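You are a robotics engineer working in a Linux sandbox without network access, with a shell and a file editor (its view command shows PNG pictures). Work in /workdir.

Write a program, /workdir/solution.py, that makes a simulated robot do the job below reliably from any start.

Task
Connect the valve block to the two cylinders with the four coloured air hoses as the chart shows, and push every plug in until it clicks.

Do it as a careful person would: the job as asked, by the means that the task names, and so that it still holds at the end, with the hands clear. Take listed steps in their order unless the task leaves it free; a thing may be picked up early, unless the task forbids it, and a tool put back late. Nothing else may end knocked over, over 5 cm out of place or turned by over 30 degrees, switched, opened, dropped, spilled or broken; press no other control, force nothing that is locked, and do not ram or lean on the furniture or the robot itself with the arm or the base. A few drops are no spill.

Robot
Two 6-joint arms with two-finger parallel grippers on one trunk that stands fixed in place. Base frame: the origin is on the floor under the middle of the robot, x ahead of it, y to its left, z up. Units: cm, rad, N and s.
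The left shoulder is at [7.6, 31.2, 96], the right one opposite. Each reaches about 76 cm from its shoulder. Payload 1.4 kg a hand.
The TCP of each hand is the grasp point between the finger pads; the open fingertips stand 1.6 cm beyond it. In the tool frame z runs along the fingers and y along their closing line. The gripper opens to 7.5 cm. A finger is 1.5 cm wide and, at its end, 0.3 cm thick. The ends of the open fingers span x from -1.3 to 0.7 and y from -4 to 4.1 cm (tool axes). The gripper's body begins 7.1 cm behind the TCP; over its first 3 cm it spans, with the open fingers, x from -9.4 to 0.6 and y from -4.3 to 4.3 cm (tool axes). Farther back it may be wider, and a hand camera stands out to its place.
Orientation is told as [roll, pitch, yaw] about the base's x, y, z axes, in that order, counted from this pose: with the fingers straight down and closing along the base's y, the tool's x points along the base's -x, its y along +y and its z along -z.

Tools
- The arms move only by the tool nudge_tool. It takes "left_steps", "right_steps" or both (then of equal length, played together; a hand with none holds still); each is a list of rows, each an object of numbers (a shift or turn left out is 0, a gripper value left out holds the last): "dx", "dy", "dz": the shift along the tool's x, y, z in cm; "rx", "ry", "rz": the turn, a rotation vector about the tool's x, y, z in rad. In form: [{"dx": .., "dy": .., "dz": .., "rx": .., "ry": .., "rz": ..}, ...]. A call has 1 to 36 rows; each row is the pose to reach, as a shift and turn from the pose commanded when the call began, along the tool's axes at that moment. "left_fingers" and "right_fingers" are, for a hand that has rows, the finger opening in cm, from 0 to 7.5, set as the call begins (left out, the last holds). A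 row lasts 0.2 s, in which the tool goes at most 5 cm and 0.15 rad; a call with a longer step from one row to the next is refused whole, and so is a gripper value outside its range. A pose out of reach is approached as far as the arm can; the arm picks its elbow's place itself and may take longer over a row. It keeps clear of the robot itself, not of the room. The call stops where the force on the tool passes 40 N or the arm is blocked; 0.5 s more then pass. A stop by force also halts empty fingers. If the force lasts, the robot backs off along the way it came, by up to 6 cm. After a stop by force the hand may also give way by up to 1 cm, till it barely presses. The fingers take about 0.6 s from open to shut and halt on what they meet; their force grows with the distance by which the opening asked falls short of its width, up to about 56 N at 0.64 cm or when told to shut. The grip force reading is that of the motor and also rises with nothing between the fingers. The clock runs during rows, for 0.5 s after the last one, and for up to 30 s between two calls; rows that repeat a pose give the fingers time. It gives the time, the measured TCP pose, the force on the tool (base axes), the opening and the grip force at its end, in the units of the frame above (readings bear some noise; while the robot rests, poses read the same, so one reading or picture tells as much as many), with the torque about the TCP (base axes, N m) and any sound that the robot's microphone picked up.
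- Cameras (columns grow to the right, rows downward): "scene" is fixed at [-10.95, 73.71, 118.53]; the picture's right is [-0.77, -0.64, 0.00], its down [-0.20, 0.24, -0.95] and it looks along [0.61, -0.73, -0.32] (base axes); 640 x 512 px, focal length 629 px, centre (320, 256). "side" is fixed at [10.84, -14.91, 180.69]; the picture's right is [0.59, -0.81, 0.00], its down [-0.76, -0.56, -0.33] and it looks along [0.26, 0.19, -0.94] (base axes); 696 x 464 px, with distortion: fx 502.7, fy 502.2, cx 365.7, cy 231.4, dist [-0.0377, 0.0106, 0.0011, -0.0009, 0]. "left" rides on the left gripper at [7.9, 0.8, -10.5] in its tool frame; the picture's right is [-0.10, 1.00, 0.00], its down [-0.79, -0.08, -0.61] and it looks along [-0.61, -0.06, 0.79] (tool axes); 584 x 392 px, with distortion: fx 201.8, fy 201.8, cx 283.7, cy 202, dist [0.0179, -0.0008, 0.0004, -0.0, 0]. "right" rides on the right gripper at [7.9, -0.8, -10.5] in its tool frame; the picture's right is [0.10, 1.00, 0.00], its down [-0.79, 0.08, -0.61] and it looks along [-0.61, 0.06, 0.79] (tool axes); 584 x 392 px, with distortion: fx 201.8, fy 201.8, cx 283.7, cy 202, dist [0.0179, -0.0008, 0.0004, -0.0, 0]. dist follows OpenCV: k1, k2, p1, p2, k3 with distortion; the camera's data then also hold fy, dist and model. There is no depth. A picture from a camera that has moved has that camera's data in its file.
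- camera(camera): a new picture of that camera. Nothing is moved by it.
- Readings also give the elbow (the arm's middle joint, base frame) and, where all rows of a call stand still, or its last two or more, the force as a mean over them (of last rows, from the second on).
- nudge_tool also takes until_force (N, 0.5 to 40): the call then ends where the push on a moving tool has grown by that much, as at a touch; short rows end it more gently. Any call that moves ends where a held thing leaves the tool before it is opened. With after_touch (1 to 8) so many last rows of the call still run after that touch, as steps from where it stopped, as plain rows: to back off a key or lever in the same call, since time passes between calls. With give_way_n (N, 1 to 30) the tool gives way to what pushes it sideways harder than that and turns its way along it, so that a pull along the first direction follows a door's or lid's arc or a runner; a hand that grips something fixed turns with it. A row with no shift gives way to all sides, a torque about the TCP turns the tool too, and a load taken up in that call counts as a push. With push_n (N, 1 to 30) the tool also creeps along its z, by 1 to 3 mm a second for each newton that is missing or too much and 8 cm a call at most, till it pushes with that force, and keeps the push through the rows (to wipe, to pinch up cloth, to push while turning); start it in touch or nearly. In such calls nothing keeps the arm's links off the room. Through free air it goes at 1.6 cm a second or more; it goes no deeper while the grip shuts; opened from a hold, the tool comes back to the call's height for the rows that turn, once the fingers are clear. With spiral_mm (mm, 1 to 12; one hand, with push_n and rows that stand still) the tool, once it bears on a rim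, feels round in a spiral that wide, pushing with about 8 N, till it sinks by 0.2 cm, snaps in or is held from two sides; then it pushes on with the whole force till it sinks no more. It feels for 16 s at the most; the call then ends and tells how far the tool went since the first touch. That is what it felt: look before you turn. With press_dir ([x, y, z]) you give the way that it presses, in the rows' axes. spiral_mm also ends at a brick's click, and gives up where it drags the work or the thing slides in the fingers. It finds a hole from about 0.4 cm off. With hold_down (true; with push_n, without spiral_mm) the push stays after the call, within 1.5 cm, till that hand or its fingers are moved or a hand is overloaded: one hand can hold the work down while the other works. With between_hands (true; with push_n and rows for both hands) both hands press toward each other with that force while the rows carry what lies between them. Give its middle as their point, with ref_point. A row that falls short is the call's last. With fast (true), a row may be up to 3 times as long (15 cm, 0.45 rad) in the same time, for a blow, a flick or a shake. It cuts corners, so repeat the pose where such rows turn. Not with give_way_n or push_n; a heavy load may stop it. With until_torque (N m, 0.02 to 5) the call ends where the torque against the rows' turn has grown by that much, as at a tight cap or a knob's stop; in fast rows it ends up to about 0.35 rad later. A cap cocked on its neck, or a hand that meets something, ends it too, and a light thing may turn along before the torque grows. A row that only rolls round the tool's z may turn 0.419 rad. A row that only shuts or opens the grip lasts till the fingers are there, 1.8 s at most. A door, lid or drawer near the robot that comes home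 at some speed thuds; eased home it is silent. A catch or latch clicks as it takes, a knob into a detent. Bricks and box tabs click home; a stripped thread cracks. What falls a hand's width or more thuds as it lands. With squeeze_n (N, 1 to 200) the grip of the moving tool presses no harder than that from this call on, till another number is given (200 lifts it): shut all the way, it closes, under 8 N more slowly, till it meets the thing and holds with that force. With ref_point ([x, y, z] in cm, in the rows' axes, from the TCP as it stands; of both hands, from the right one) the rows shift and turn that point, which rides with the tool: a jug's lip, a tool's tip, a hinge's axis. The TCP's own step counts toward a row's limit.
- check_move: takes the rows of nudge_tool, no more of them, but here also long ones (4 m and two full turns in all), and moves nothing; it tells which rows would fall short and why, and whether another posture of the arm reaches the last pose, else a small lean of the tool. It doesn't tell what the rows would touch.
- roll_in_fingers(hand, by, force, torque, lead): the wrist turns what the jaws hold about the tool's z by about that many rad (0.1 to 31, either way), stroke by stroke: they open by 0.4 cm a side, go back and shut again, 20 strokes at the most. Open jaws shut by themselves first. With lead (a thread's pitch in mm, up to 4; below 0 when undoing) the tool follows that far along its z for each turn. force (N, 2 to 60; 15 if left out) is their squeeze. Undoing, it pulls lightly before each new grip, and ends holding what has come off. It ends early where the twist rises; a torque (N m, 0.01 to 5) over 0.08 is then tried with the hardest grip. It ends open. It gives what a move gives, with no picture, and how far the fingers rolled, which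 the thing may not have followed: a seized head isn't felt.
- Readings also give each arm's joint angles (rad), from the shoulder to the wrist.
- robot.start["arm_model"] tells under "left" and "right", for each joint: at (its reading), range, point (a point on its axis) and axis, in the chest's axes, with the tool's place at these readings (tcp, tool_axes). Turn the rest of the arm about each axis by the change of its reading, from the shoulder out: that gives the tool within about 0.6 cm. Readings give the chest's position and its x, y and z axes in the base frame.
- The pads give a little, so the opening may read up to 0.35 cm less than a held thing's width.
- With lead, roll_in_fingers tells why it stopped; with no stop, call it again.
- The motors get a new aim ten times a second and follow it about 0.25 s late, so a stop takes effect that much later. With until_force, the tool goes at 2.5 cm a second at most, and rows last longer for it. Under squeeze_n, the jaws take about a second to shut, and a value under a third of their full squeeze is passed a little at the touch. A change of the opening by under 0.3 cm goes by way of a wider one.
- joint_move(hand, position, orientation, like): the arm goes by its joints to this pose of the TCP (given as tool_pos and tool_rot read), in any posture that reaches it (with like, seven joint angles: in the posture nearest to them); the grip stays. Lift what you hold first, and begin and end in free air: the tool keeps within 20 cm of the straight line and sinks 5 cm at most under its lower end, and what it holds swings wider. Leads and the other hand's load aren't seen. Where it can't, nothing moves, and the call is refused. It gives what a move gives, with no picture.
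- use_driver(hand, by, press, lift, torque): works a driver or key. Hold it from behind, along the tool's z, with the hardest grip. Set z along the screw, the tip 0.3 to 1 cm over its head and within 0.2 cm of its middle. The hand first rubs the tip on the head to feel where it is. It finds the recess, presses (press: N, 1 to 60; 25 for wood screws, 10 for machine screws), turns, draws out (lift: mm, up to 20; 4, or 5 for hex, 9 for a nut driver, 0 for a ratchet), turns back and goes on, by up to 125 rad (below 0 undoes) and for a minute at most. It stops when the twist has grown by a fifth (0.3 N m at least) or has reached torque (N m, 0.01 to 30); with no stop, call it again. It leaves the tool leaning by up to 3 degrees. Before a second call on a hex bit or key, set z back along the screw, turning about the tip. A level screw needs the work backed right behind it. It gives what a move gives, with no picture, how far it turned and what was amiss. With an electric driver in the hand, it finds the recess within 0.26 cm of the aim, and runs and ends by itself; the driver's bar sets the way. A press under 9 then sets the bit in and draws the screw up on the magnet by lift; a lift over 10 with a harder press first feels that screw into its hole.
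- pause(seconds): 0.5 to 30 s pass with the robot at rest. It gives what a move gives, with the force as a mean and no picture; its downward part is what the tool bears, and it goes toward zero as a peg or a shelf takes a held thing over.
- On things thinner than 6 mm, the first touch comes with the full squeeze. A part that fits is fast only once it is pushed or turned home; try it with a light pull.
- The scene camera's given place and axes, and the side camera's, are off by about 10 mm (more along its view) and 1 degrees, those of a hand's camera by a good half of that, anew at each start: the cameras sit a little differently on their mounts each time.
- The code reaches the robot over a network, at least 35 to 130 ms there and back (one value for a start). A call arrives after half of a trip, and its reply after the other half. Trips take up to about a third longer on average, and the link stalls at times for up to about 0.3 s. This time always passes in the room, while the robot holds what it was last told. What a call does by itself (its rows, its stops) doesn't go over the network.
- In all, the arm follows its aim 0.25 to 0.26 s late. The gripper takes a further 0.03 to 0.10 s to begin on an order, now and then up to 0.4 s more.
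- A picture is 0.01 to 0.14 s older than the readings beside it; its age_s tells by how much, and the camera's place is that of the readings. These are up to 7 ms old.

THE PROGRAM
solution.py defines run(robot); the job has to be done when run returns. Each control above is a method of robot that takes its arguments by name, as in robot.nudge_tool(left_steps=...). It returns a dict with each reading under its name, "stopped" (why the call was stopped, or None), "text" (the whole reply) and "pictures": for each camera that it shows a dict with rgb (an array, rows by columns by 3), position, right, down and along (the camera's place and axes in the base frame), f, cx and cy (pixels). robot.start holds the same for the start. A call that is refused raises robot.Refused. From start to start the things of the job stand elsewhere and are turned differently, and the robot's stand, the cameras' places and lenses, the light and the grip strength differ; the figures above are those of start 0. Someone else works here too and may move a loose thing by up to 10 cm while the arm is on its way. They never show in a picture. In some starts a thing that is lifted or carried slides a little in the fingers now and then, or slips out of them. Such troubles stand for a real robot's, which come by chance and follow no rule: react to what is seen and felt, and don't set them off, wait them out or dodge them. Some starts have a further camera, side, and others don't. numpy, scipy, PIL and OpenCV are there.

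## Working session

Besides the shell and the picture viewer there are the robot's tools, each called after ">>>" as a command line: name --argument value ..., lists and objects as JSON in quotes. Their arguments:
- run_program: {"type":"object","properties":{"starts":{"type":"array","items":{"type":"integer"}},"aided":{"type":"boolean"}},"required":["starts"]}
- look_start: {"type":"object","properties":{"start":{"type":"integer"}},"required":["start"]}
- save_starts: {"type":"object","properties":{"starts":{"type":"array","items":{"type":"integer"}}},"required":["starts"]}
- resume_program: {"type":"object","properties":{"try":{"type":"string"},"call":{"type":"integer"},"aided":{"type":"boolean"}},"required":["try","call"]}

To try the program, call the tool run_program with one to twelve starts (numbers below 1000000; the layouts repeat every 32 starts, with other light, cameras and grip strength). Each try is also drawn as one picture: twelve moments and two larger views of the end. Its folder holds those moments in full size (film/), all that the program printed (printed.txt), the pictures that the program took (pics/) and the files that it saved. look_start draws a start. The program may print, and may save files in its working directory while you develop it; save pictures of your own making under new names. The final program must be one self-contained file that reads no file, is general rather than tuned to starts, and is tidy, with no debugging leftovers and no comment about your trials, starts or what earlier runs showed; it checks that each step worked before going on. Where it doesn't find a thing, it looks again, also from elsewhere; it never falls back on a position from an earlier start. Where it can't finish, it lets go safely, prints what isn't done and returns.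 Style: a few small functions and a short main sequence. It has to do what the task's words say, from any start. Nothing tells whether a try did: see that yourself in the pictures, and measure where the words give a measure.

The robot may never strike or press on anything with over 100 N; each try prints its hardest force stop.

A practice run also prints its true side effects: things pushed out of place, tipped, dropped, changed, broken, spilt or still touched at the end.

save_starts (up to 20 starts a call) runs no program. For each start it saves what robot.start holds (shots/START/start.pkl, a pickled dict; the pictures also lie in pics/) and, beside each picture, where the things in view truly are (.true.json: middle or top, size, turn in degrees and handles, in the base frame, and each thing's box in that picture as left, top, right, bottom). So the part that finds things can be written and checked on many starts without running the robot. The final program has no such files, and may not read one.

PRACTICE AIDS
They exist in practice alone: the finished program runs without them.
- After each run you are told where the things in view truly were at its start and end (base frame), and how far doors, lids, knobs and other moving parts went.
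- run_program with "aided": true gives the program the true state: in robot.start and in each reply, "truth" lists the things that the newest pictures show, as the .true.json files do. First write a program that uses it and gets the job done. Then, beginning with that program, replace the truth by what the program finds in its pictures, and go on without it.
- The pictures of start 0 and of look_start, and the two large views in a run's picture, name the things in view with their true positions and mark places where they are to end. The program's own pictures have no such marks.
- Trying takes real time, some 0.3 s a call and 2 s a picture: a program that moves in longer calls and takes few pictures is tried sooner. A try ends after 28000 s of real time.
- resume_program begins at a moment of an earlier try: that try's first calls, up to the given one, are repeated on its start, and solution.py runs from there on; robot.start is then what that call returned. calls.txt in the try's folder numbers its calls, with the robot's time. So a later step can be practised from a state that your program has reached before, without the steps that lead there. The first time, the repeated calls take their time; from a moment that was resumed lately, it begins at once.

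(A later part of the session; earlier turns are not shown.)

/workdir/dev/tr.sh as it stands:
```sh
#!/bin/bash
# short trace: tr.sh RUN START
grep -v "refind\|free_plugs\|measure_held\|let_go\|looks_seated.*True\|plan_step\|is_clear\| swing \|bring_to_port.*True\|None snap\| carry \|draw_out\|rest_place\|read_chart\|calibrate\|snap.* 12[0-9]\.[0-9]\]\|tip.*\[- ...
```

>>> run_program --starts '[0,7,9,12,14,15,18,28,29,2,5,8]' --aided true

```text
start 0: the program ran to its end; ended at 655 s after 401 calls; force stops 0; side effects: none; picture: runs/030_start0/film.png
truly, at the start (base frame, cm): red air hose middle [50.4, -31.4, 74.4]; red plug middle [63.1, -32.9, 74.9], turned -5.0 degrees; red plug middle [59.5, -38.0, 74.9], turned -41.0 degrees; yellow air hose middle [34.7, 27.3, 74.4]; yellow plug middle [47.0, 27.3, 74.9], turned 42.0 degrees; yellow plug middle [45.3, 21.3, 74.9], turned -10.0 degrees; blue air hose middle [44.1, -23.3, 74.4]; blue plug middle [56.4, -22.7, 74.9], turned -14.0 degrees; blue plug middle [55.1, -28.8, 74.9], turned -48.0 degrees; green air hose middle [52.7, 30.5, 74.4]; green plug middle [62.1, 35.4, 74.9], turned 57.0 degrees; green plug middle [65.4, 30.2, 74.9], turned 13.0 degrees
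truly, at the end (base frame, cm): red air hose middle [35.7, 10.1, 77.0]; red plug middle [46.9, 16.2, 78.5], turned -91.0 degrees; red plug middle [46.9, 9.3, 78.5], turned 74.0 degrees; yellow air hose middle [36.3, -5.4, 76.3]; yellow plug middle [46.9, 5.1, 78.5], turned 22.0 degrees; yellow plug middle [46.9, -15.8, 78.5], turned -51.0 degrees; blue air hose middle [36.2, 11.4, 76.6]; blue plug middle [46.9, 21.8, 78.5], turned 37.0 degrees; blue plug middle [46.9, 0.9, 78.5], turned 69.0 degrees; green air hose middle [36.3, -3.0, 76.9]; green plug middle [46.9, -3.3, 78.5], turned -23.0 degrees; green plug middle [46.9, -10.2, 78.5], turned 90.0 degrees
All eight plugs clicked home.
real 882 cpu 70

start 7: the program ran to its end; ended at 460 s after 274 calls; force stops 0; side effects: none; picture: runs/030_start7/film.png
truly, at the start (base frame, cm): red air hose middle [39.1, -47.3, 74.4]; red plug middle [50.3, -42.3, 74.9], turned 10.0 degrees; red plug middle [51.3, -48.4, 74.9], turned 10.0 degrees; yellow air hose middle [33.9, 29.3, 74.4]; yellow plug middle [46.1, 30.1, 74.9], turned -12.0 degrees; yellow plug middle [45.0, 24.0, 74.9], turned 169.0 degrees; blue air hose middle [33.7, -25.9, 74.4]; blue plug middle [45.9, -25.3, 74.9], turned -13.0 degrees; blue plug middle [44.7, -31.3, 74.9], turned -9.0 degrees; green air hose middle [48.5, 24.6, 74.4]; green plug middle [58.3, 32.0, 74.9], turned 21.0 degrees; green plug middle [60.7, 26.3, 74.9], turned 24.0 degrees
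truly, at the end (base frame, cm): red air hose middle [35.2, 7.6, 76.8]; red plug middle [46.9, 11.2, 78.5], turned -147.0 degrees; red plug middle [46.9, 4.3, 78.5], turned 37.0 degrees; yellow air hose middle [36.3, -10.3, 76.4]; yellow plug middle [46.9, 0.1, 78.5], turned 20.0 degrees; yellow plug middle [46.9, -20.8, 78.5], turned 86.0 degrees; blue air hose middle [36.2, 6.3, 76.8]; blue plug middle [46.9, 16.8, 78.5], turned 50.0 degrees; blue plug middle [46.9, -4.1, 78.5], turned 58.0 degrees; green air hose middle [35.2, -11.8, 76.5]; green plug middle [46.9, -8.3, 78.5], turned -8.0 degrees; green plug middle [46.9, -15.2, 78.5], turned -81.0 degrees
All eight plugs clicked home.
real 620 cpu 50

start 9: the program ran to its end; ended at 440 s after 274 calls; force stops 0; side effects: none; picture: runs/030_start9/film.png
truly, at the start (base frame, cm): red air hose middle [57.3, -33.9, 74.4]; red plug middle [69.6, -34.0, 74.9], turned -15.0 degrees; red plug middle [67.9, -40.0, 74.9], turned -15.0 degrees; yellow air hose middle [49.3, 31.2, 74.4]; yellow plug middle [61.3, 28.4, 74.9], turned -28.0 degrees; yellow plug middle [58.4, 22.9, 74.9], turned -25.0 degrees; blue air hose middle [32.9, -26.6, 74.4]; blue plug middle [45.1, -27.8, 74.9], turned -21.0 degrees; blue plug middle [43.0, -33.6, 74.9], turned -18.0 degrees; green air hose middle [35.1, 40.7, 74.4]; green plug middle [47.2, 38.5, 74.9], turned -25.0 degrees; green plug middle [44.6, 32.9, 74.9], turned -31.0 degrees
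truly, at the end (base frame, cm): red air hose middle [35.2, 7.7, 76.8]; red plug middle [46.9, 11.2, 78.5], turned -108.0 degrees; red plug middle [46.9, 4.3, 78.5], turned -51.0 degrees; yellow air hose middle [36.3, -10.3, 76.4]; yellow plug middle [46.9, 0.1, 78.5], turned -60.0 degrees; yellow plug middle [46.9, -20.8, 78.5], turned -42.0 degrees; blue air hose middle [36.2, 6.4, 76.7]; blue plug middle [46.9, 16.8, 78.5], turned 52.0 degrees; blue plug middle [46.9, -4.1, 78.5], turned -10.0 degrees; green air hose middle [35.2, -11.8, 76.5]; green plug middle [46.9, -8.3, 78.5], turned -12.0 degrees; green plug middle [46.9, -15.2, 78.5], turned 79.0 degrees
All eight plugs clicked home.
real 597 cpu 50

start 12: the program ran to its end; ended at 498 s after 313 calls; force stops 0; side effects: none; picture: runs/030_start12/film.png
truly, at the start (base frame, cm): red air hose middle [41.3, -50.4, 74.4]; red plug middle [50.6, -42.3, 74.9], turned 27.0 degrees; red plug middle [53.4, -47.8, 74.9], turned 27.0 degrees; yellow air hose middle [42.6, 18.2, 74.4]; yellow plug middle [53.9, 23.0, 74.9], turned 8.0 degrees; yellow plug middle [54.8, 16.9, 74.9], turned 11.0 degrees; blue air hose middle [55.7, -33.8, 74.7]; blue plug middle [67.0, -30.5, 74.9], turned -168.0 degrees; blue plug middle [67.7, -36.6, 74.9], turned 1.0 degrees; green air hose middle [36.8, 37.9, 74.4]; green plug middle [49.0, 38.4, 74.9], turned -12.0 degrees; green plug middle [47.7, 32.4, 74.9], turned -11.0 degrees
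truly, at the end (base frame, cm): red air hose middle [35.2, 2.7, 76.7]; red plug middle [46.9, 6.2, 78.5], turned -17.0 degrees; red plug middle [46.9, -0.7, 78.5], turned 48.0 degrees; yellow air hose middle [36.3, -15.4, 76.4]; yellow plug middle [46.9, -4.9, 78.5], turned 21.0 degrees; yellow plug middle [46.9, -25.8, 78.5], turned 80.0 degrees; blue air hose middle [36.3, 2.1, 76.9]; blue plug middle [46.9, 11.8, 78.5], turned -79.0 degrees; blue plug middle [46.9, -9.1, 78.5], turned 39.0 degrees; green air hose middle [35.2, -16.8, 76.5]; green plug middle [46.9, -13.3, 78.5], turned 15.0 degrees; green plug middle [46.9, -20.2, 78.5], turned -151.0 degrees
All eight plugs clicked home.
real 680 cpu 56

start 14: the program ran to its end; ended at 600 s after 370 calls; force stops 0; side effects: none; picture: runs/030_start14/film.png
truly, at the start (base frame, cm): red air hose middle [37.7, -47.0, 74.4]; red plug middle [45.7, -37.7, 74.9], turned 41.0 degrees; red plug middle [49.2, -42.8, 74.9], turned 36.0 degrees; yellow air hose middle [44.9, 23.5, 74.4]; yellow plug middle [56.3, 28.1, 74.9], turned 7.0 degrees; yellow plug middle [57.1, 21.9, 74.9], turned 10.0 degrees; blue air hose middle [42.0, -33.6, 74.4]; blue plug middle [53.1, -28.2, 74.9], turned 10.0 degrees; blue plug middle [54.3, -34.3, 74.9], turned 22.0 degrees; green air hose middle [36.8, 37.5, 74.4]; green plug middle [49.0, 39.4, 74.9], turned -6.0 degrees; green plug middle [48.3, 33.2, 74.9], turned -5.0 degrees
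truly, at the end (base frame, cm): red air hose middle [35.2, 7.8, 76.7]; red plug middle [46.9, 11.2, 78.5], turned -104.0 degrees; red plug middle [46.9, 4.3, 78.5], turned 77.0 degrees; yellow air hose middle [36.3, -10.3, 76.4]; yellow plug middle [46.9, 0.1, 78.5], turned 1.0 degrees; yellow plug middle [46.9, -20.8, 78.5], turned 79.0 degrees; blue air hose middle [36.2, 6.6, 76.8]; blue plug middle [46.9, 16.8, 78.5], turned -25.0 degrees; blue plug middle [46.9, -4.1, 78.5], turned 63.0 degrees; green air hose middle [35.2, -11.5, 76.5]; green plug middle [46.9, -8.3, 78.5], turned -53.0 degrees; green plug middle [46.9, -15.1, 78.5], turned 84.0 degrees
All eight plugs clicked home.
real 851 cpu 60

start 15: the program ran to its end; ended at 1665 s after 893 calls; force stops 0; side effects: none; picture: runs/030_start15/film.png
truly, at the start (base frame, cm): red air hose middle [58.9, -39.3, 74.4]; red plug middle [70.0, -34.3, 74.9], turned 10.0 degrees; red plug middle [71.1, -40.4, 74.9], turned 10.0 degrees; yellow air hose middle [38.4, 26.3, 74.4]; yellow plug middle [50.7, 27.0, 74.9], turned 12.0 degrees; yellow plug middle [49.5, 21.0, 74.9], turned -8.0 degrees; blue air hose middle [34.0, -27.7, 74.4]; blue plug middle [46.2, -26.3, 74.9], turned -9.0 degrees; blue plug middle [45.3, -32.4, 74.9], turned -6.0 degrees; green air hose middle [50.7, 32.4, 74.4]; green plug middle [61.6, 28.0, 74.9], turned -29.0 degrees; green plug middle [58.6, 22.6, 74.9], turned -55.0 degrees
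truly, at the end (base frame, cm): red air hose middle [35.2, 7.8, 76.7]; red plug middle [46.9, 11.2, 78.5], turned 7.0 degrees; red plug middle [46.9, 4.3, 78.5], turned 86.0 degrees; yellow air hose middle [36.2, -9.6, 76.7]; yellow plug middle [46.6, 0.0, 78.5], turned 85.0 degrees; yellow plug middle [46.1, -20.6, 78.3], turned -71.0 degrees; blue air hose middle [36.2, 6.4, 76.7]; blue plug middle [46.9, 16.8, 78.5], turned 57.0 degrees; blue plug middle [46.9, -4.1, 78.5], turned 138.0 degrees; green air hose middle [35.7, -8.1, 76.4]; green plug middle [46.8, -8.3, 78.5], turned -81.0 degrees; green plug middle [45.5, -2.9, 75.3], turned -100.0 degrees
Not connected: port C, D
real 2579 cpu 140

start 18: the program ran to its end; ended at 664 s after 407 calls; force stops 0; side effects: none; picture: runs/030_start18/film.png
truly, at the start (base frame, cm): red air hose middle [41.0, -41.0, 74.4]; red plug middle [53.2, -40.8, 74.9], turned -13.0 degrees; red plug middle [51.8, -46.9, 74.9], turned -13.0 degrees; yellow air hose middle [47.3, 27.2, 74.4]; yellow plug middle [59.6, 27.6, 74.9], turned -12.0 degrees; yellow plug middle [58.2, 21.6, 74.9], turned -10.0 degrees; blue air hose middle [31.8, -17.7, 74.4]; blue plug middle [43.2, -13.2, 74.9], turned 7.0 degrees; blue plug middle [43.9, -19.4, 74.9], turned 7.0 degrees; green air hose middle [59.1, 35.4, 74.4]; green plug middle [70.1, 40.9, 74.9], turned 12.0 degrees; green plug middle [71.4, 34.8, 74.9], turned 13.0 degrees
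truly, at the end (base frame, cm): red air hose middle [35.2, 7.7, 76.7]; red plug middle [46.9, 11.2, 78.5], turned 101.0 degrees; red plug middle [46.9, 4.3, 78.5], turned 24.0 degrees; yellow air hose middle [36.3, -10.3, 76.4]; yellow plug middle [46.9, 0.1, 78.5], turned -1.0 degrees; yellow plug middle [46.9, -20.8, 78.5], turned -72.0 degrees; blue air hose middle [36.2, 6.3, 76.7]; blue plug middle [46.9, 16.8, 78.5], turned -68.0 degrees; blue plug middle [46.9, -4.1, 78.5], turned 41.0 degrees; green air hose middle [35.2, -11.7, 76.5]; green plug middle [46.9, -8.3, 78.5], turned -41.0 degrees; green plug middle [46.9, -15.2, 78.5], turned 114.0 degrees
All eight plugs clicked home.
real 875 cpu 68

start 28: the program ran to its end; ended at 496 s after 304 calls; force stops 0; side effects: none; picture: runs/030_start28/film.png
truly, at the start (base frame, cm): red air hose middle [56.6, -42.1, 74.4]; red plug middle [68.4, -38.6, 74.9], turned 2.0 degrees; red plug middle [68.6, -44.8, 74.9], turned 2.0 degrees; yellow air hose middle [45.7, 29.0, 74.4]; yellow plug middle [57.7, 26.4, 74.9], turned -27.0 degrees; yellow plug middle [54.9, 20.8, 74.9], turned -24.0 degrees; blue air hose middle [33.1, -15.5, 74.4]; blue plug middle [45.3, -15.3, 74.9], turned -16.0 degrees; blue plug middle [43.9, -21.4, 74.9], turned -12.0 degrees; green air hose middle [33.0, 37.3, 74.4]; green plug middle [43.9, 43.2, 74.9], turned 14.0 degrees; green plug middle [45.3, 37.1, 74.9], turned 15.0 degrees
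truly, at the end (base frame, cm): red air hose middle [35.2, 7.7, 76.7]; red plug middle [46.9, 11.2, 78.5], turned -88.0 degrees; red plug middle [46.9, 4.3, 78.5], turned 63.0 degrees; yellow air hose middle [36.3, -10.4, 76.4]; yellow plug middle [46.9, 0.1, 78.5], turned -74.0 degrees; yellow plug middle [46.9, -20.8, 78.5], turned 74.0 degrees; blue air hose middle [36.2, 6.3, 76.7]; blue plug middle [46.9, 16.8, 78.5], turned -74.0 degrees; blue plug middle [46.9, -4.1, 78.5], turned 16.0 degrees; green air hose middle [35.2, -11.7, 76.5]; green plug middle [46.9, -8.3, 78.5], turned -65.0 degrees; green plug middle [46.9, -15.2, 78.5], turned -177.0 degrees
All eight plugs clicked home.
real 725 cpu 59

start 29: the program ran to its end; ended at 515 s after 298 calls; force stops 0; side effects: none; picture: runs/030_start29/film.png
truly, at the start (base frame, cm): red air hose middle [35.1, -33.8, 74.9]; red plug middle [46.9, -31.3, 74.9], turned 177.0 degrees; red plug middle [47.1, -36.1, 74.9], turned -179.0 degrees; yellow air hose middle [47.2, 20.9, 74.4]; yellow plug middle [56.3, 27.1, 74.9], turned 42.0 degrees; yellow plug middle [59.9, 22.1, 74.9], turned -8.0 degrees; blue air hose middle [42.1, -31.9, 74.4]; blue plug middle [52.3, -25.5, 74.9], turned 0.0 degrees; blue plug middle [54.9, -32.3, 74.9], turned -3.0 degrees; green air hose middle [58.7, 33.1, 74.4]; green plug middle [70.9, 34.3, 74.9], turned -10.0 degrees; green plug middle [69.9, 28.2, 74.9], turned -8.0 degrees
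truly, at the end (base frame, cm): red air hose middle [35.1, 7.8, 77.3]; red plug middle [46.9, 4.3, 78.5], turned -136.0 degrees; red plug middle [46.9, 11.2, 78.5], turned 72.0 degrees; yellow air hose middle [36.7, -9.1, 76.5]; yellow plug middle [46.9, 0.1, 78.5], turned 84.0 degrees; yellow plug middle [46.9, -20.8, 78.5], turned 86.0 degrees; blue air hose middle [36.2, 6.4, 76.9]; blue plug middle [46.9, 16.8, 78.5], turned -59.0 degrees; blue plug middle [46.9, -4.1, 78.5], turned 83.0 degrees; green air hose middle [35.2, -11.7, 76.7]; green plug middle [46.9, -8.3, 78.5], turned 66.0 degrees; green plug middle [46.9, -15.2, 78.5], turned 175.0 degrees
All eight plugs clicked home.
real 736 cpu 53

start 2: the program ran to its end; ended at 620 s after 377 calls; force stops 0; side effects: none; picture: runs/030_start2/film.png
truly, at the start (base frame, cm): red air hose middle [47.3, -43.6, 74.4]; red plug middle [58.6, -38.9, 74.9], turned 8.0 degrees; red plug middle [59.5, -45.1, 74.9], turned 8.0 degrees; yellow air hose middle [55.4, 20.6, 78.3]; yellow plug middle [64.1, 27.3, 74.9], turned 17.0 degrees; yellow plug middle [66.4, 21.5, 74.9], turned -36.0 degrees; blue air hose middle [34.9, -37.2, 74.4]; blue plug middle [43.5, -28.4, 74.9], turned 30.0 degrees; blue plug middle [46.7, -33.7, 74.9], turned 33.0 degrees; green air hose middle [36.6, 30.9, 74.4]; green plug middle [48.8, 32.6, 74.9], turned -7.0 degrees; green plug middle [48.1, 26.4, 74.9], turned -5.0 degrees
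truly, at the end (base frame, cm): red air hose middle [35.2, 7.7, 76.8]; red plug middle [46.9, 11.2, 78.5], turned -92.0 degrees; red plug middle [46.9, 4.3, 78.5], turned 41.0 degrees; yellow air hose middle [36.1, -10.5, 77.2]; yellow plug middle [46.9, 0.1, 78.5], turned 47.0 degrees; yellow plug middle [46.9, -20.8, 78.5], turned 87.0 degrees; blue air hose middle [36.2, 6.2, 76.9]; blue plug middle [46.9, 16.8, 78.5], turned -89.0 degrees; blue plug middle [46.9, -4.1, 78.5], turned 93.0 degrees; green air hose middle [35.0, -11.5, 77.6]; green plug middle [46.9, -8.3, 78.5], turned -74.0 degrees; green plug middle [46.9, -15.2, 78.5], turned 58.0 degrees
All eight plugs clicked home.
real 860 cpu 65

start 5: the program ran to its end; ended at 452 s after 274 calls; force stops 0; side effects: none; picture: runs/030_start5/film.png
truly, at the start (base frame, cm): red air hose middle [49.6, -32.5, 74.4]; red plug middle [61.8, -33.6, 74.9], turned -19.0 degrees; red plug middle [59.8, -39.4, 74.9], turned -19.0 degrees; yellow air hose middle [37.8, 26.0, 74.4]; yellow plug middle [48.1, 32.7, 74.9], turned 19.0 degrees; yellow plug middle [50.0, 26.8, 74.9], turned 21.0 degrees; blue air hose middle [33.2, -18.6, 74.4]; blue plug middle [45.4, -20.2, 74.9], turned -23.0 degrees; blue plug middle [43.1, -25.9, 74.9], turned -20.0 degrees; green air hose middle [52.6, 50.2, 74.4]; green plug middle [64.2, 46.1, 74.9], turned -34.0 degrees; green plug middle [60.8, 41.0, 74.9], turned -33.0 degrees
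truly, at the end (base frame, cm): red air hose middle [35.2, 12.7, 76.8]; red plug middle [46.9, 16.2, 78.5], turned -157.0 degrees; red plug middle [46.9, 9.3, 78.5], turned 64.0 degrees; yellow air hose middle [36.3, -5.4, 76.4]; yellow plug middle [46.9, 5.1, 78.5], turned 50.0 degrees; yellow plug middle [46.9, -15.8, 78.5], turned 80.0 degrees; blue air hose middle [36.2, 11.3, 76.7]; blue plug middle [46.9, 21.8, 78.5], turned -84.0 degrees; blue plug middle [46.9, 0.9, 78.5], turned -83.0 degrees; green air hose middle [35.2, -6.8, 76.5]; green plug middle [46.9, -3.3, 78.5], turned -75.0 degrees; green plug middle [46.9, -10.2, 78.5], turned 127.0 degrees
All eight plugs clicked home.
real 639 cpu 53

start 8: the program ran to its end; ended at 1560 s after 822 calls; force stops 0; side effects: none; picture: runs/030_start8/film.png
truly, at the start (base frame, cm): red air hose middle [46.8, -42.3, 74.4]; red plug middle [58.7, -39.2, 74.9], turned 0.0 degrees; red plug middle [58.7, -45.4, 74.9], turned 0.0 degrees; yellow air hose middle [37.7, 21.8, 74.4]; yellow plug middle [48.9, 26.9, 74.9], turned 32.0 degrees; yellow plug middle [49.9, 20.9, 74.9], turned 13.0 degrees; blue air hose middle [44.0, -26.0, 74.4]; blue plug middle [56.2, -24.3, 74.9], turned 0.0 degrees; blue plug middle [55.3, -30.4, 74.9], turned -7.0 degrees; green air hose middle [56.6, 28.4, 74.4]; green plug middle [67.4, 29.6, 74.9], turned 26.0 degrees; green plug middle [68.5, 23.5, 74.9], turned -29.0 degrees
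truly, at the end (base frame, cm): red air hose middle [35.2, 7.8, 76.6]; red plug middle [46.9, 11.2, 78.5], turned -75.0 degrees; red plug middle [46.9, 4.3, 78.5], turned 53.0 degrees; yellow air hose middle [33.3, 31.1, 74.6]; yellow plug middle [44.2, 26.9, 75.0], turned 147.0 degrees; yellow plug middle [44.5, 29.8, 74.9], turned 23.0 degrees; blue air hose middle [36.3, 6.2, 76.5]; blue plug middle [46.9, 16.8, 78.5], turned 63.0 degrees; blue plug middle [46.9, -4.1, 78.5], turned 72.0 degrees; green air hose middle [36.2, -8.3, 76.5]; green plug middle [46.9, -8.3, 78.5], turned -19.0 degrees; green plug middle [46.9, -15.2, 78.5], turned 50.0 degrees
Not connected: port 2, D
real 1914 cpu 200
```

```bash
cd /workdir; cat > dev/sum.sh <<'E'
#!/bin/bash
# unusual events only
/workdir/dev/tr.sh $1 $2 | grep -v "push from\|tip \|snap\|study\| locate\|lay_down" | sed 's/lean //; s/ at / /; s/ -> None//; s/stopped in row.*hand): //; s/; the comm.*//; s/Plan//' | cut -c1-${3:-110}
E
chmod +x dev/sum.sh; dev/sum.sh 30 8 | head -36; echo; dev/sum.sh 30 15 | head -60
```

```text
 43    69  take  yellow (L <0.2 29.2 0.90 y12 p0> 0.30 -4.7,0.0 None) -> True 
 59   106  take  yellow (L <-3.8 31.9 0.90 y0 p0> 0.30 -11.4,0.0 None) -> True 
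 71   131  take  yellow (L <-5.8 34.2 0.90 y36 p0> 0.30 -11.1,0.0 None) -> True 
 83   157  take  yellow (L <-4.3 31.1 0.90 y0 p0> 0.30 -10.0,0.0 None) -> True 
 95   181  take  yellow (L <-4.0 31.1 0.90 y0 p0> 0.30 -10.0,0.0 None) -> True 
109   207  take  yellow (L <-4.3 30.7 0.90 y-6 p0> 0.30 -4.6,0.0 None) -> True 
125   244  take  yellow (L <-3.9 31.6 0.90 y12 p0> 0.30 -9.8,0.0 None) -> True 
135   267  take  yellow (L <-4.1 31.3 0.90 y0 p0> 0.30 -9.3,0.0 None) -> True 
149   294  take  yellow (L <-4.4 29.7 0.90 y-24 p0> 0.30 -4.2,0.0 None) -> False 
155   307  take  yellow (L <-4.5 30.1 0.90 y-12 p0> 0.30 -8.9,0.0 None) -> True 
169   335  take  yellow (L <-4.3 31.0 0.90 y0 p0> 0.30 -9.1,0.0 None) -> True 
181   360  take  yellow (L <-4.2 31.0 0.90 y0 p0> 0.30 -9.0,0.0 None) -> True 
195   388  take  yellow (L <-4.9 29.5 0.90 y-30 p0> 0.30 -9.9,0.0 None) -> True 
209   416  take  yellow (L <-4.3 31.0 0.90 y0 p0> 0.30 -9.9,0.0 None) -> True 
221   440  take  yellow (L <-5.2 32.7 0.90 y30 p0> 0.30 -10.1,0.0 None) -> True 
235   471  take  yellow (L <-4.1 31.9 0.90 y6 p0> 0.30 -8.5,0.0 None) -> True 
252   497  take  blue (R <6.7 -28.4 0.87 y-9 p0> 0.65 -0.5,0.0 3) -> True 
269   534  plug_in  blue R 3 -> True 
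284   557  take  blue (L <-7.4 9.8 0.89 y36 p-1> 0.65 -0.5,0.0 A) -> True 
296   579  plug_in  blue L A -> True 
311   600  take  red (R <10.3 -43.3 0.89 y0 p0> 0.65 -0.5,0.0 1) -> True 
328   638  plug_in  red R 1 -> True 
343   660  take  red (L <-3.4 12.5 0.90 y7 p-0> 0.75 -0.5,0.0 B) -> True 
355   681  plug_in  red L B -> True 
369   697  take  green (L <18.6 31.9 0.92 y10 p-3> 0.65 -0.5,0.0 4) -> True 
386   736  plug_in  green L 4 -> True 
401   757  take  green (R <-5.6 -15.2 0.88 y-18 p0> 0.65 -0.5,0.0 C) -> True 
413   778  plug_in  green R C -> True 
418   788 inspect  
426   804  take  yellow (L <-4.3 31.0 0.90 y0 p0> 0.30 -9.1,0.0 None) -> True 
436   824  take  yellow (L <-4.2 31.1 0.90 y0 p0> 0.30 -9.3,0.0 None) -> True 
446   846  take  yellow (L <-4.2 31.1 0.90 y0 p0> 0.30 -9.2,0.0 None) -> True 
458   870  take  yellow (L <-3.9 31.1 0.90 y0 p0> 0.30 -9.6,0.0 None) -> True 
470   895  take  yellow (L <-4.0 31.1 0.90 y0 p0> 0.30 -9.1,0.0 None) -> True 
484   923  take  yellow (L <-3.9 32.0 0.90 y6 p0> 0.30 -9.6,0.0 None) -> True 
496   947  take  yellow (L <-4.2 31.5 0.90 y0 p0> 0.30 -9.2,0.0 None) -> True 

 48    68  take  yellow (L <0.8 23.2 0.93 y-11 p-2> 0.55 -0.4,0.4 None) -> True 
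 68   102  take  yellow (L <-2.6 39.5 0.91 y-2 p1> 0.65 -0.5,0.0 2) -> True 
 85   140  plug_in  yellow L 2 -> True 
100   161  take  yellow (R <-6.9 -9.6 0.96 y-35 p3> 0.65 -0.5,0.0 D) -> True 
112   184  plug_in  yellow R D -> True 
126   200  take  blue (R <-3.4 -30.3 0.89 y-8 p-1> 0.65 -0.5,0.0 3) -> True 
167   270  plug_in  blue R 3 -> True 
182   292  take  blue (L <-6.5 8.9 0.86 y31 p-0> 0.65 -0.5,0.0 A) -> True 
194   315  plug_in  blue L A -> True 
209   337  take  red (R <22.4 -38.1 0.97 y10 p-1> 0.75 -0.5,0.0 1) -> True 
228   387  plug_in  red R 1 -> True 
243   409  take  red (L <-3.6 13.6 0.90 y11 p0> 0.75 -0.5,0.0 B) -> True 
257   438  plug_in  red L B -> True 
271   455  take  green (L <14.1 29.4 0.93 y-46 p2> 0.65 -0.5,0.0 4) -> True 
288   495  plug_in  green L 4 -> True 
333   558  take  green (R <-3.7 -17.8 0.90 y-36 p0> 0.30 -13.0,0.0 None) -> True 
355   592  take  green (R <-8.5 -17.5 0.96 y-37 p5> 0.65 -0.5,0.0 C) -> False 
361   602  take  green (R <-8.6 -17.5 1.00 y-39 p5> 0.65 -0.5,0.0 C) -> False 
367   612  take  green (R <-8.5 -17.5 0.94 y-37 p5> 0.30 -0.3,0.0 None) -> False 
373   621  take  green (R <-8.6 -17.5 0.98 y-38 p5> 0.30 -0.3,0.0 None) -> False 
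384   635  take  green (R <-8.6 -17.5 0.96 y-38 p4> 0.28 -0.3,-0.1 None) -> True 
395   654  take  green (R <-4.9 -13.7 0.97 y-177 p2> 0.60 turn True 0.5,-0.0 None) -> False 
401   662  take  green (R <-5.3 -13.8 1.57 y-177 p3> 0.60 turn True 0.5,-0.0 None) -> False 
407   670  take  green (R <-5.0 -13.7 1.10 y-179 p3> 0.64 turn True 0.5,0.3 None) -> False 
413   678  take  green (R <-5.1 -13.7 1.27 y-179 p3> 0.64 turn True 0.5,0.3 None) -> False 
424   692  take  green (R <-5.4 -13.8 1.62 y178 p2> 0.52 turn True 0.4,-0.2 None) -> True 
440   717  take  green (R <-2.3 -10.8 0.93 y10 p-2> 0.85 -0.7,0.0 C) -> True 
552   917  plug_in  green R C -> True 
557   927  looks_seated pic187/12 green C -> False 
560   934  looks_seated pic188/12 green C -> False 
562   937  looks_seated pic189/11 green C -> False 
562   937 inspect  
568   946  take  green (R <-4.7 -13.1 0.87 y-2 p0> 0.65 -0.5,0.0 C) -> False 
574   954  take  green (R <-4.7 -13.1 0.89 y-2 p1> 0.65 -0.5,0.0 C) -> False 
585   966  take  green (R <-4.6 -13.1 0.93 y-2 p2> 0.55 -0.4,-0.2 None) -> True 
596   989  take  green (R <-1.8 -2.3 0.90 y24 p0> 0.30 -13.9,0.0 None) -> True 
606  1012  take  green (R <-1.5 -1.8 0.90 y24 p0> 0.30 -13.7,0.0 None) -> True 
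616  1036  take  green (R <-1.7 -1.9 0.90 y24 p0> 0.30 -13.9,0.0 None) -> True 
626  1058  take  green (R <-1.7 -1.7 0.90 y24 p0> 0.30 -13.9,0.0 None) -> True 
636  1082  take  green (R <-1.6 -1.7 0.90 y24 p0> 0.30 -13.8,0.0 None) -> True 
646  1106  take  green (R <-1.8 -1.6 0.90 y24 p0> 0.30 -13.8,0.0 None) -> True 
656  1129  take  green (R <-1.7 -1.7 0.90 y24 p0> 0.30 -14.0,0.0 None) -> True 
666  1150  take  green (R <-1.6 -1.6 0.90 y24 p0> 0.30 -14.0,0.0 None) -> True 
676  1174  take  green (R <-1.8 -1.7 0.90 y24 p0> 0.30 -13.9,0.0 None) -> True 
686  1196  take  green (R <-1.7 -1.7 0.90 y24 p0> 0.30 -13.9,0.0 None) -> True 
696  1217  take  green (R <-1.9 -2.2 0.90 y24 p0> 0.30 -13.8,0.0 None) -> True 
706  1239  take  green (R <-1.6 -1.7 0.90 y24 p0> 0.30 -14.0,0.0 None) -> True 
716  1262  take  green (R <-1.8 -1.6 0.90 y24 p0> 0.30 -13.4,0.0 None) -> True 
723  1279 inspect  
730  1298  take  green (R <-1.9 -1.7 0.90 y24 p0> 0.30 -13.7,0.0 None) -> True 
740  1321  take  green (R <-1.8 -1.9 0.90 y24 p0> 0.30 -13.5,0.0 None) -> True 
750  1343  take  green (R <-1.9 -1.6 0.90 y24 p0> 0.30 -13.8,0.0 None) -> True 
760  1364  take  green (R <-1.8 -1.8 0.90 y24 p0> 0.30 -13.9,0.0 None) -> True 
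770  1387  take  green (R <-1.7 -1.7 0.90 y24 p0> 0.30 -14.0,0.0 None) -> True 
780  1410  take  green (R <-1.6 -1.7 0.90 y24 p0> 0.30 -14.0,0.0 None) -> True 
790  1431  take  green (R <-1.7 -1.6 0.90 y24 p0> 0.30 -14.0,0.0 None) -> True 
800  1454  take  green (R <-1.7 -1.9 0.90 y24 p0> 0.30 -14.0,0.0 None) -> True 
810  1477  take  green (R <-1.8 -1.8 0.90 y24 p0> 0.30 -13.9,0.0 None) -> True 
820  1499  take  green (R <-1.8 -1.8 0.90 y24 p0> 0.30 -13.8,0.0 None) -> True 
830  1521  take  green (R <-1.7 -1.7 0.90 y24 p0> 0.30 -14.0,0.0 None) -> True 
```

```bash
cd /workdir; ls; ls runs | tail -20; wc -l dev/src/*.py
```

```text
__pycache__
dev
pics
runs
shots
solution.py
start0
025_start23
026_start23
027_start23
028_start16
028_start23
028_start3
028_start6
029_start23
030_start0
030_start12
030_start14
030_start15
030_start18
030_start2
030_start28
030_start29
030_start5
030_start7
030_start8
030_start9
  290 dev/src/1_base.py
  184 dev/src/2_plug.py
  226 dev/src/3_arm.py
  546 dev/src/4_job.py
   82 dev/src/9_trace.py
 1328 total
```

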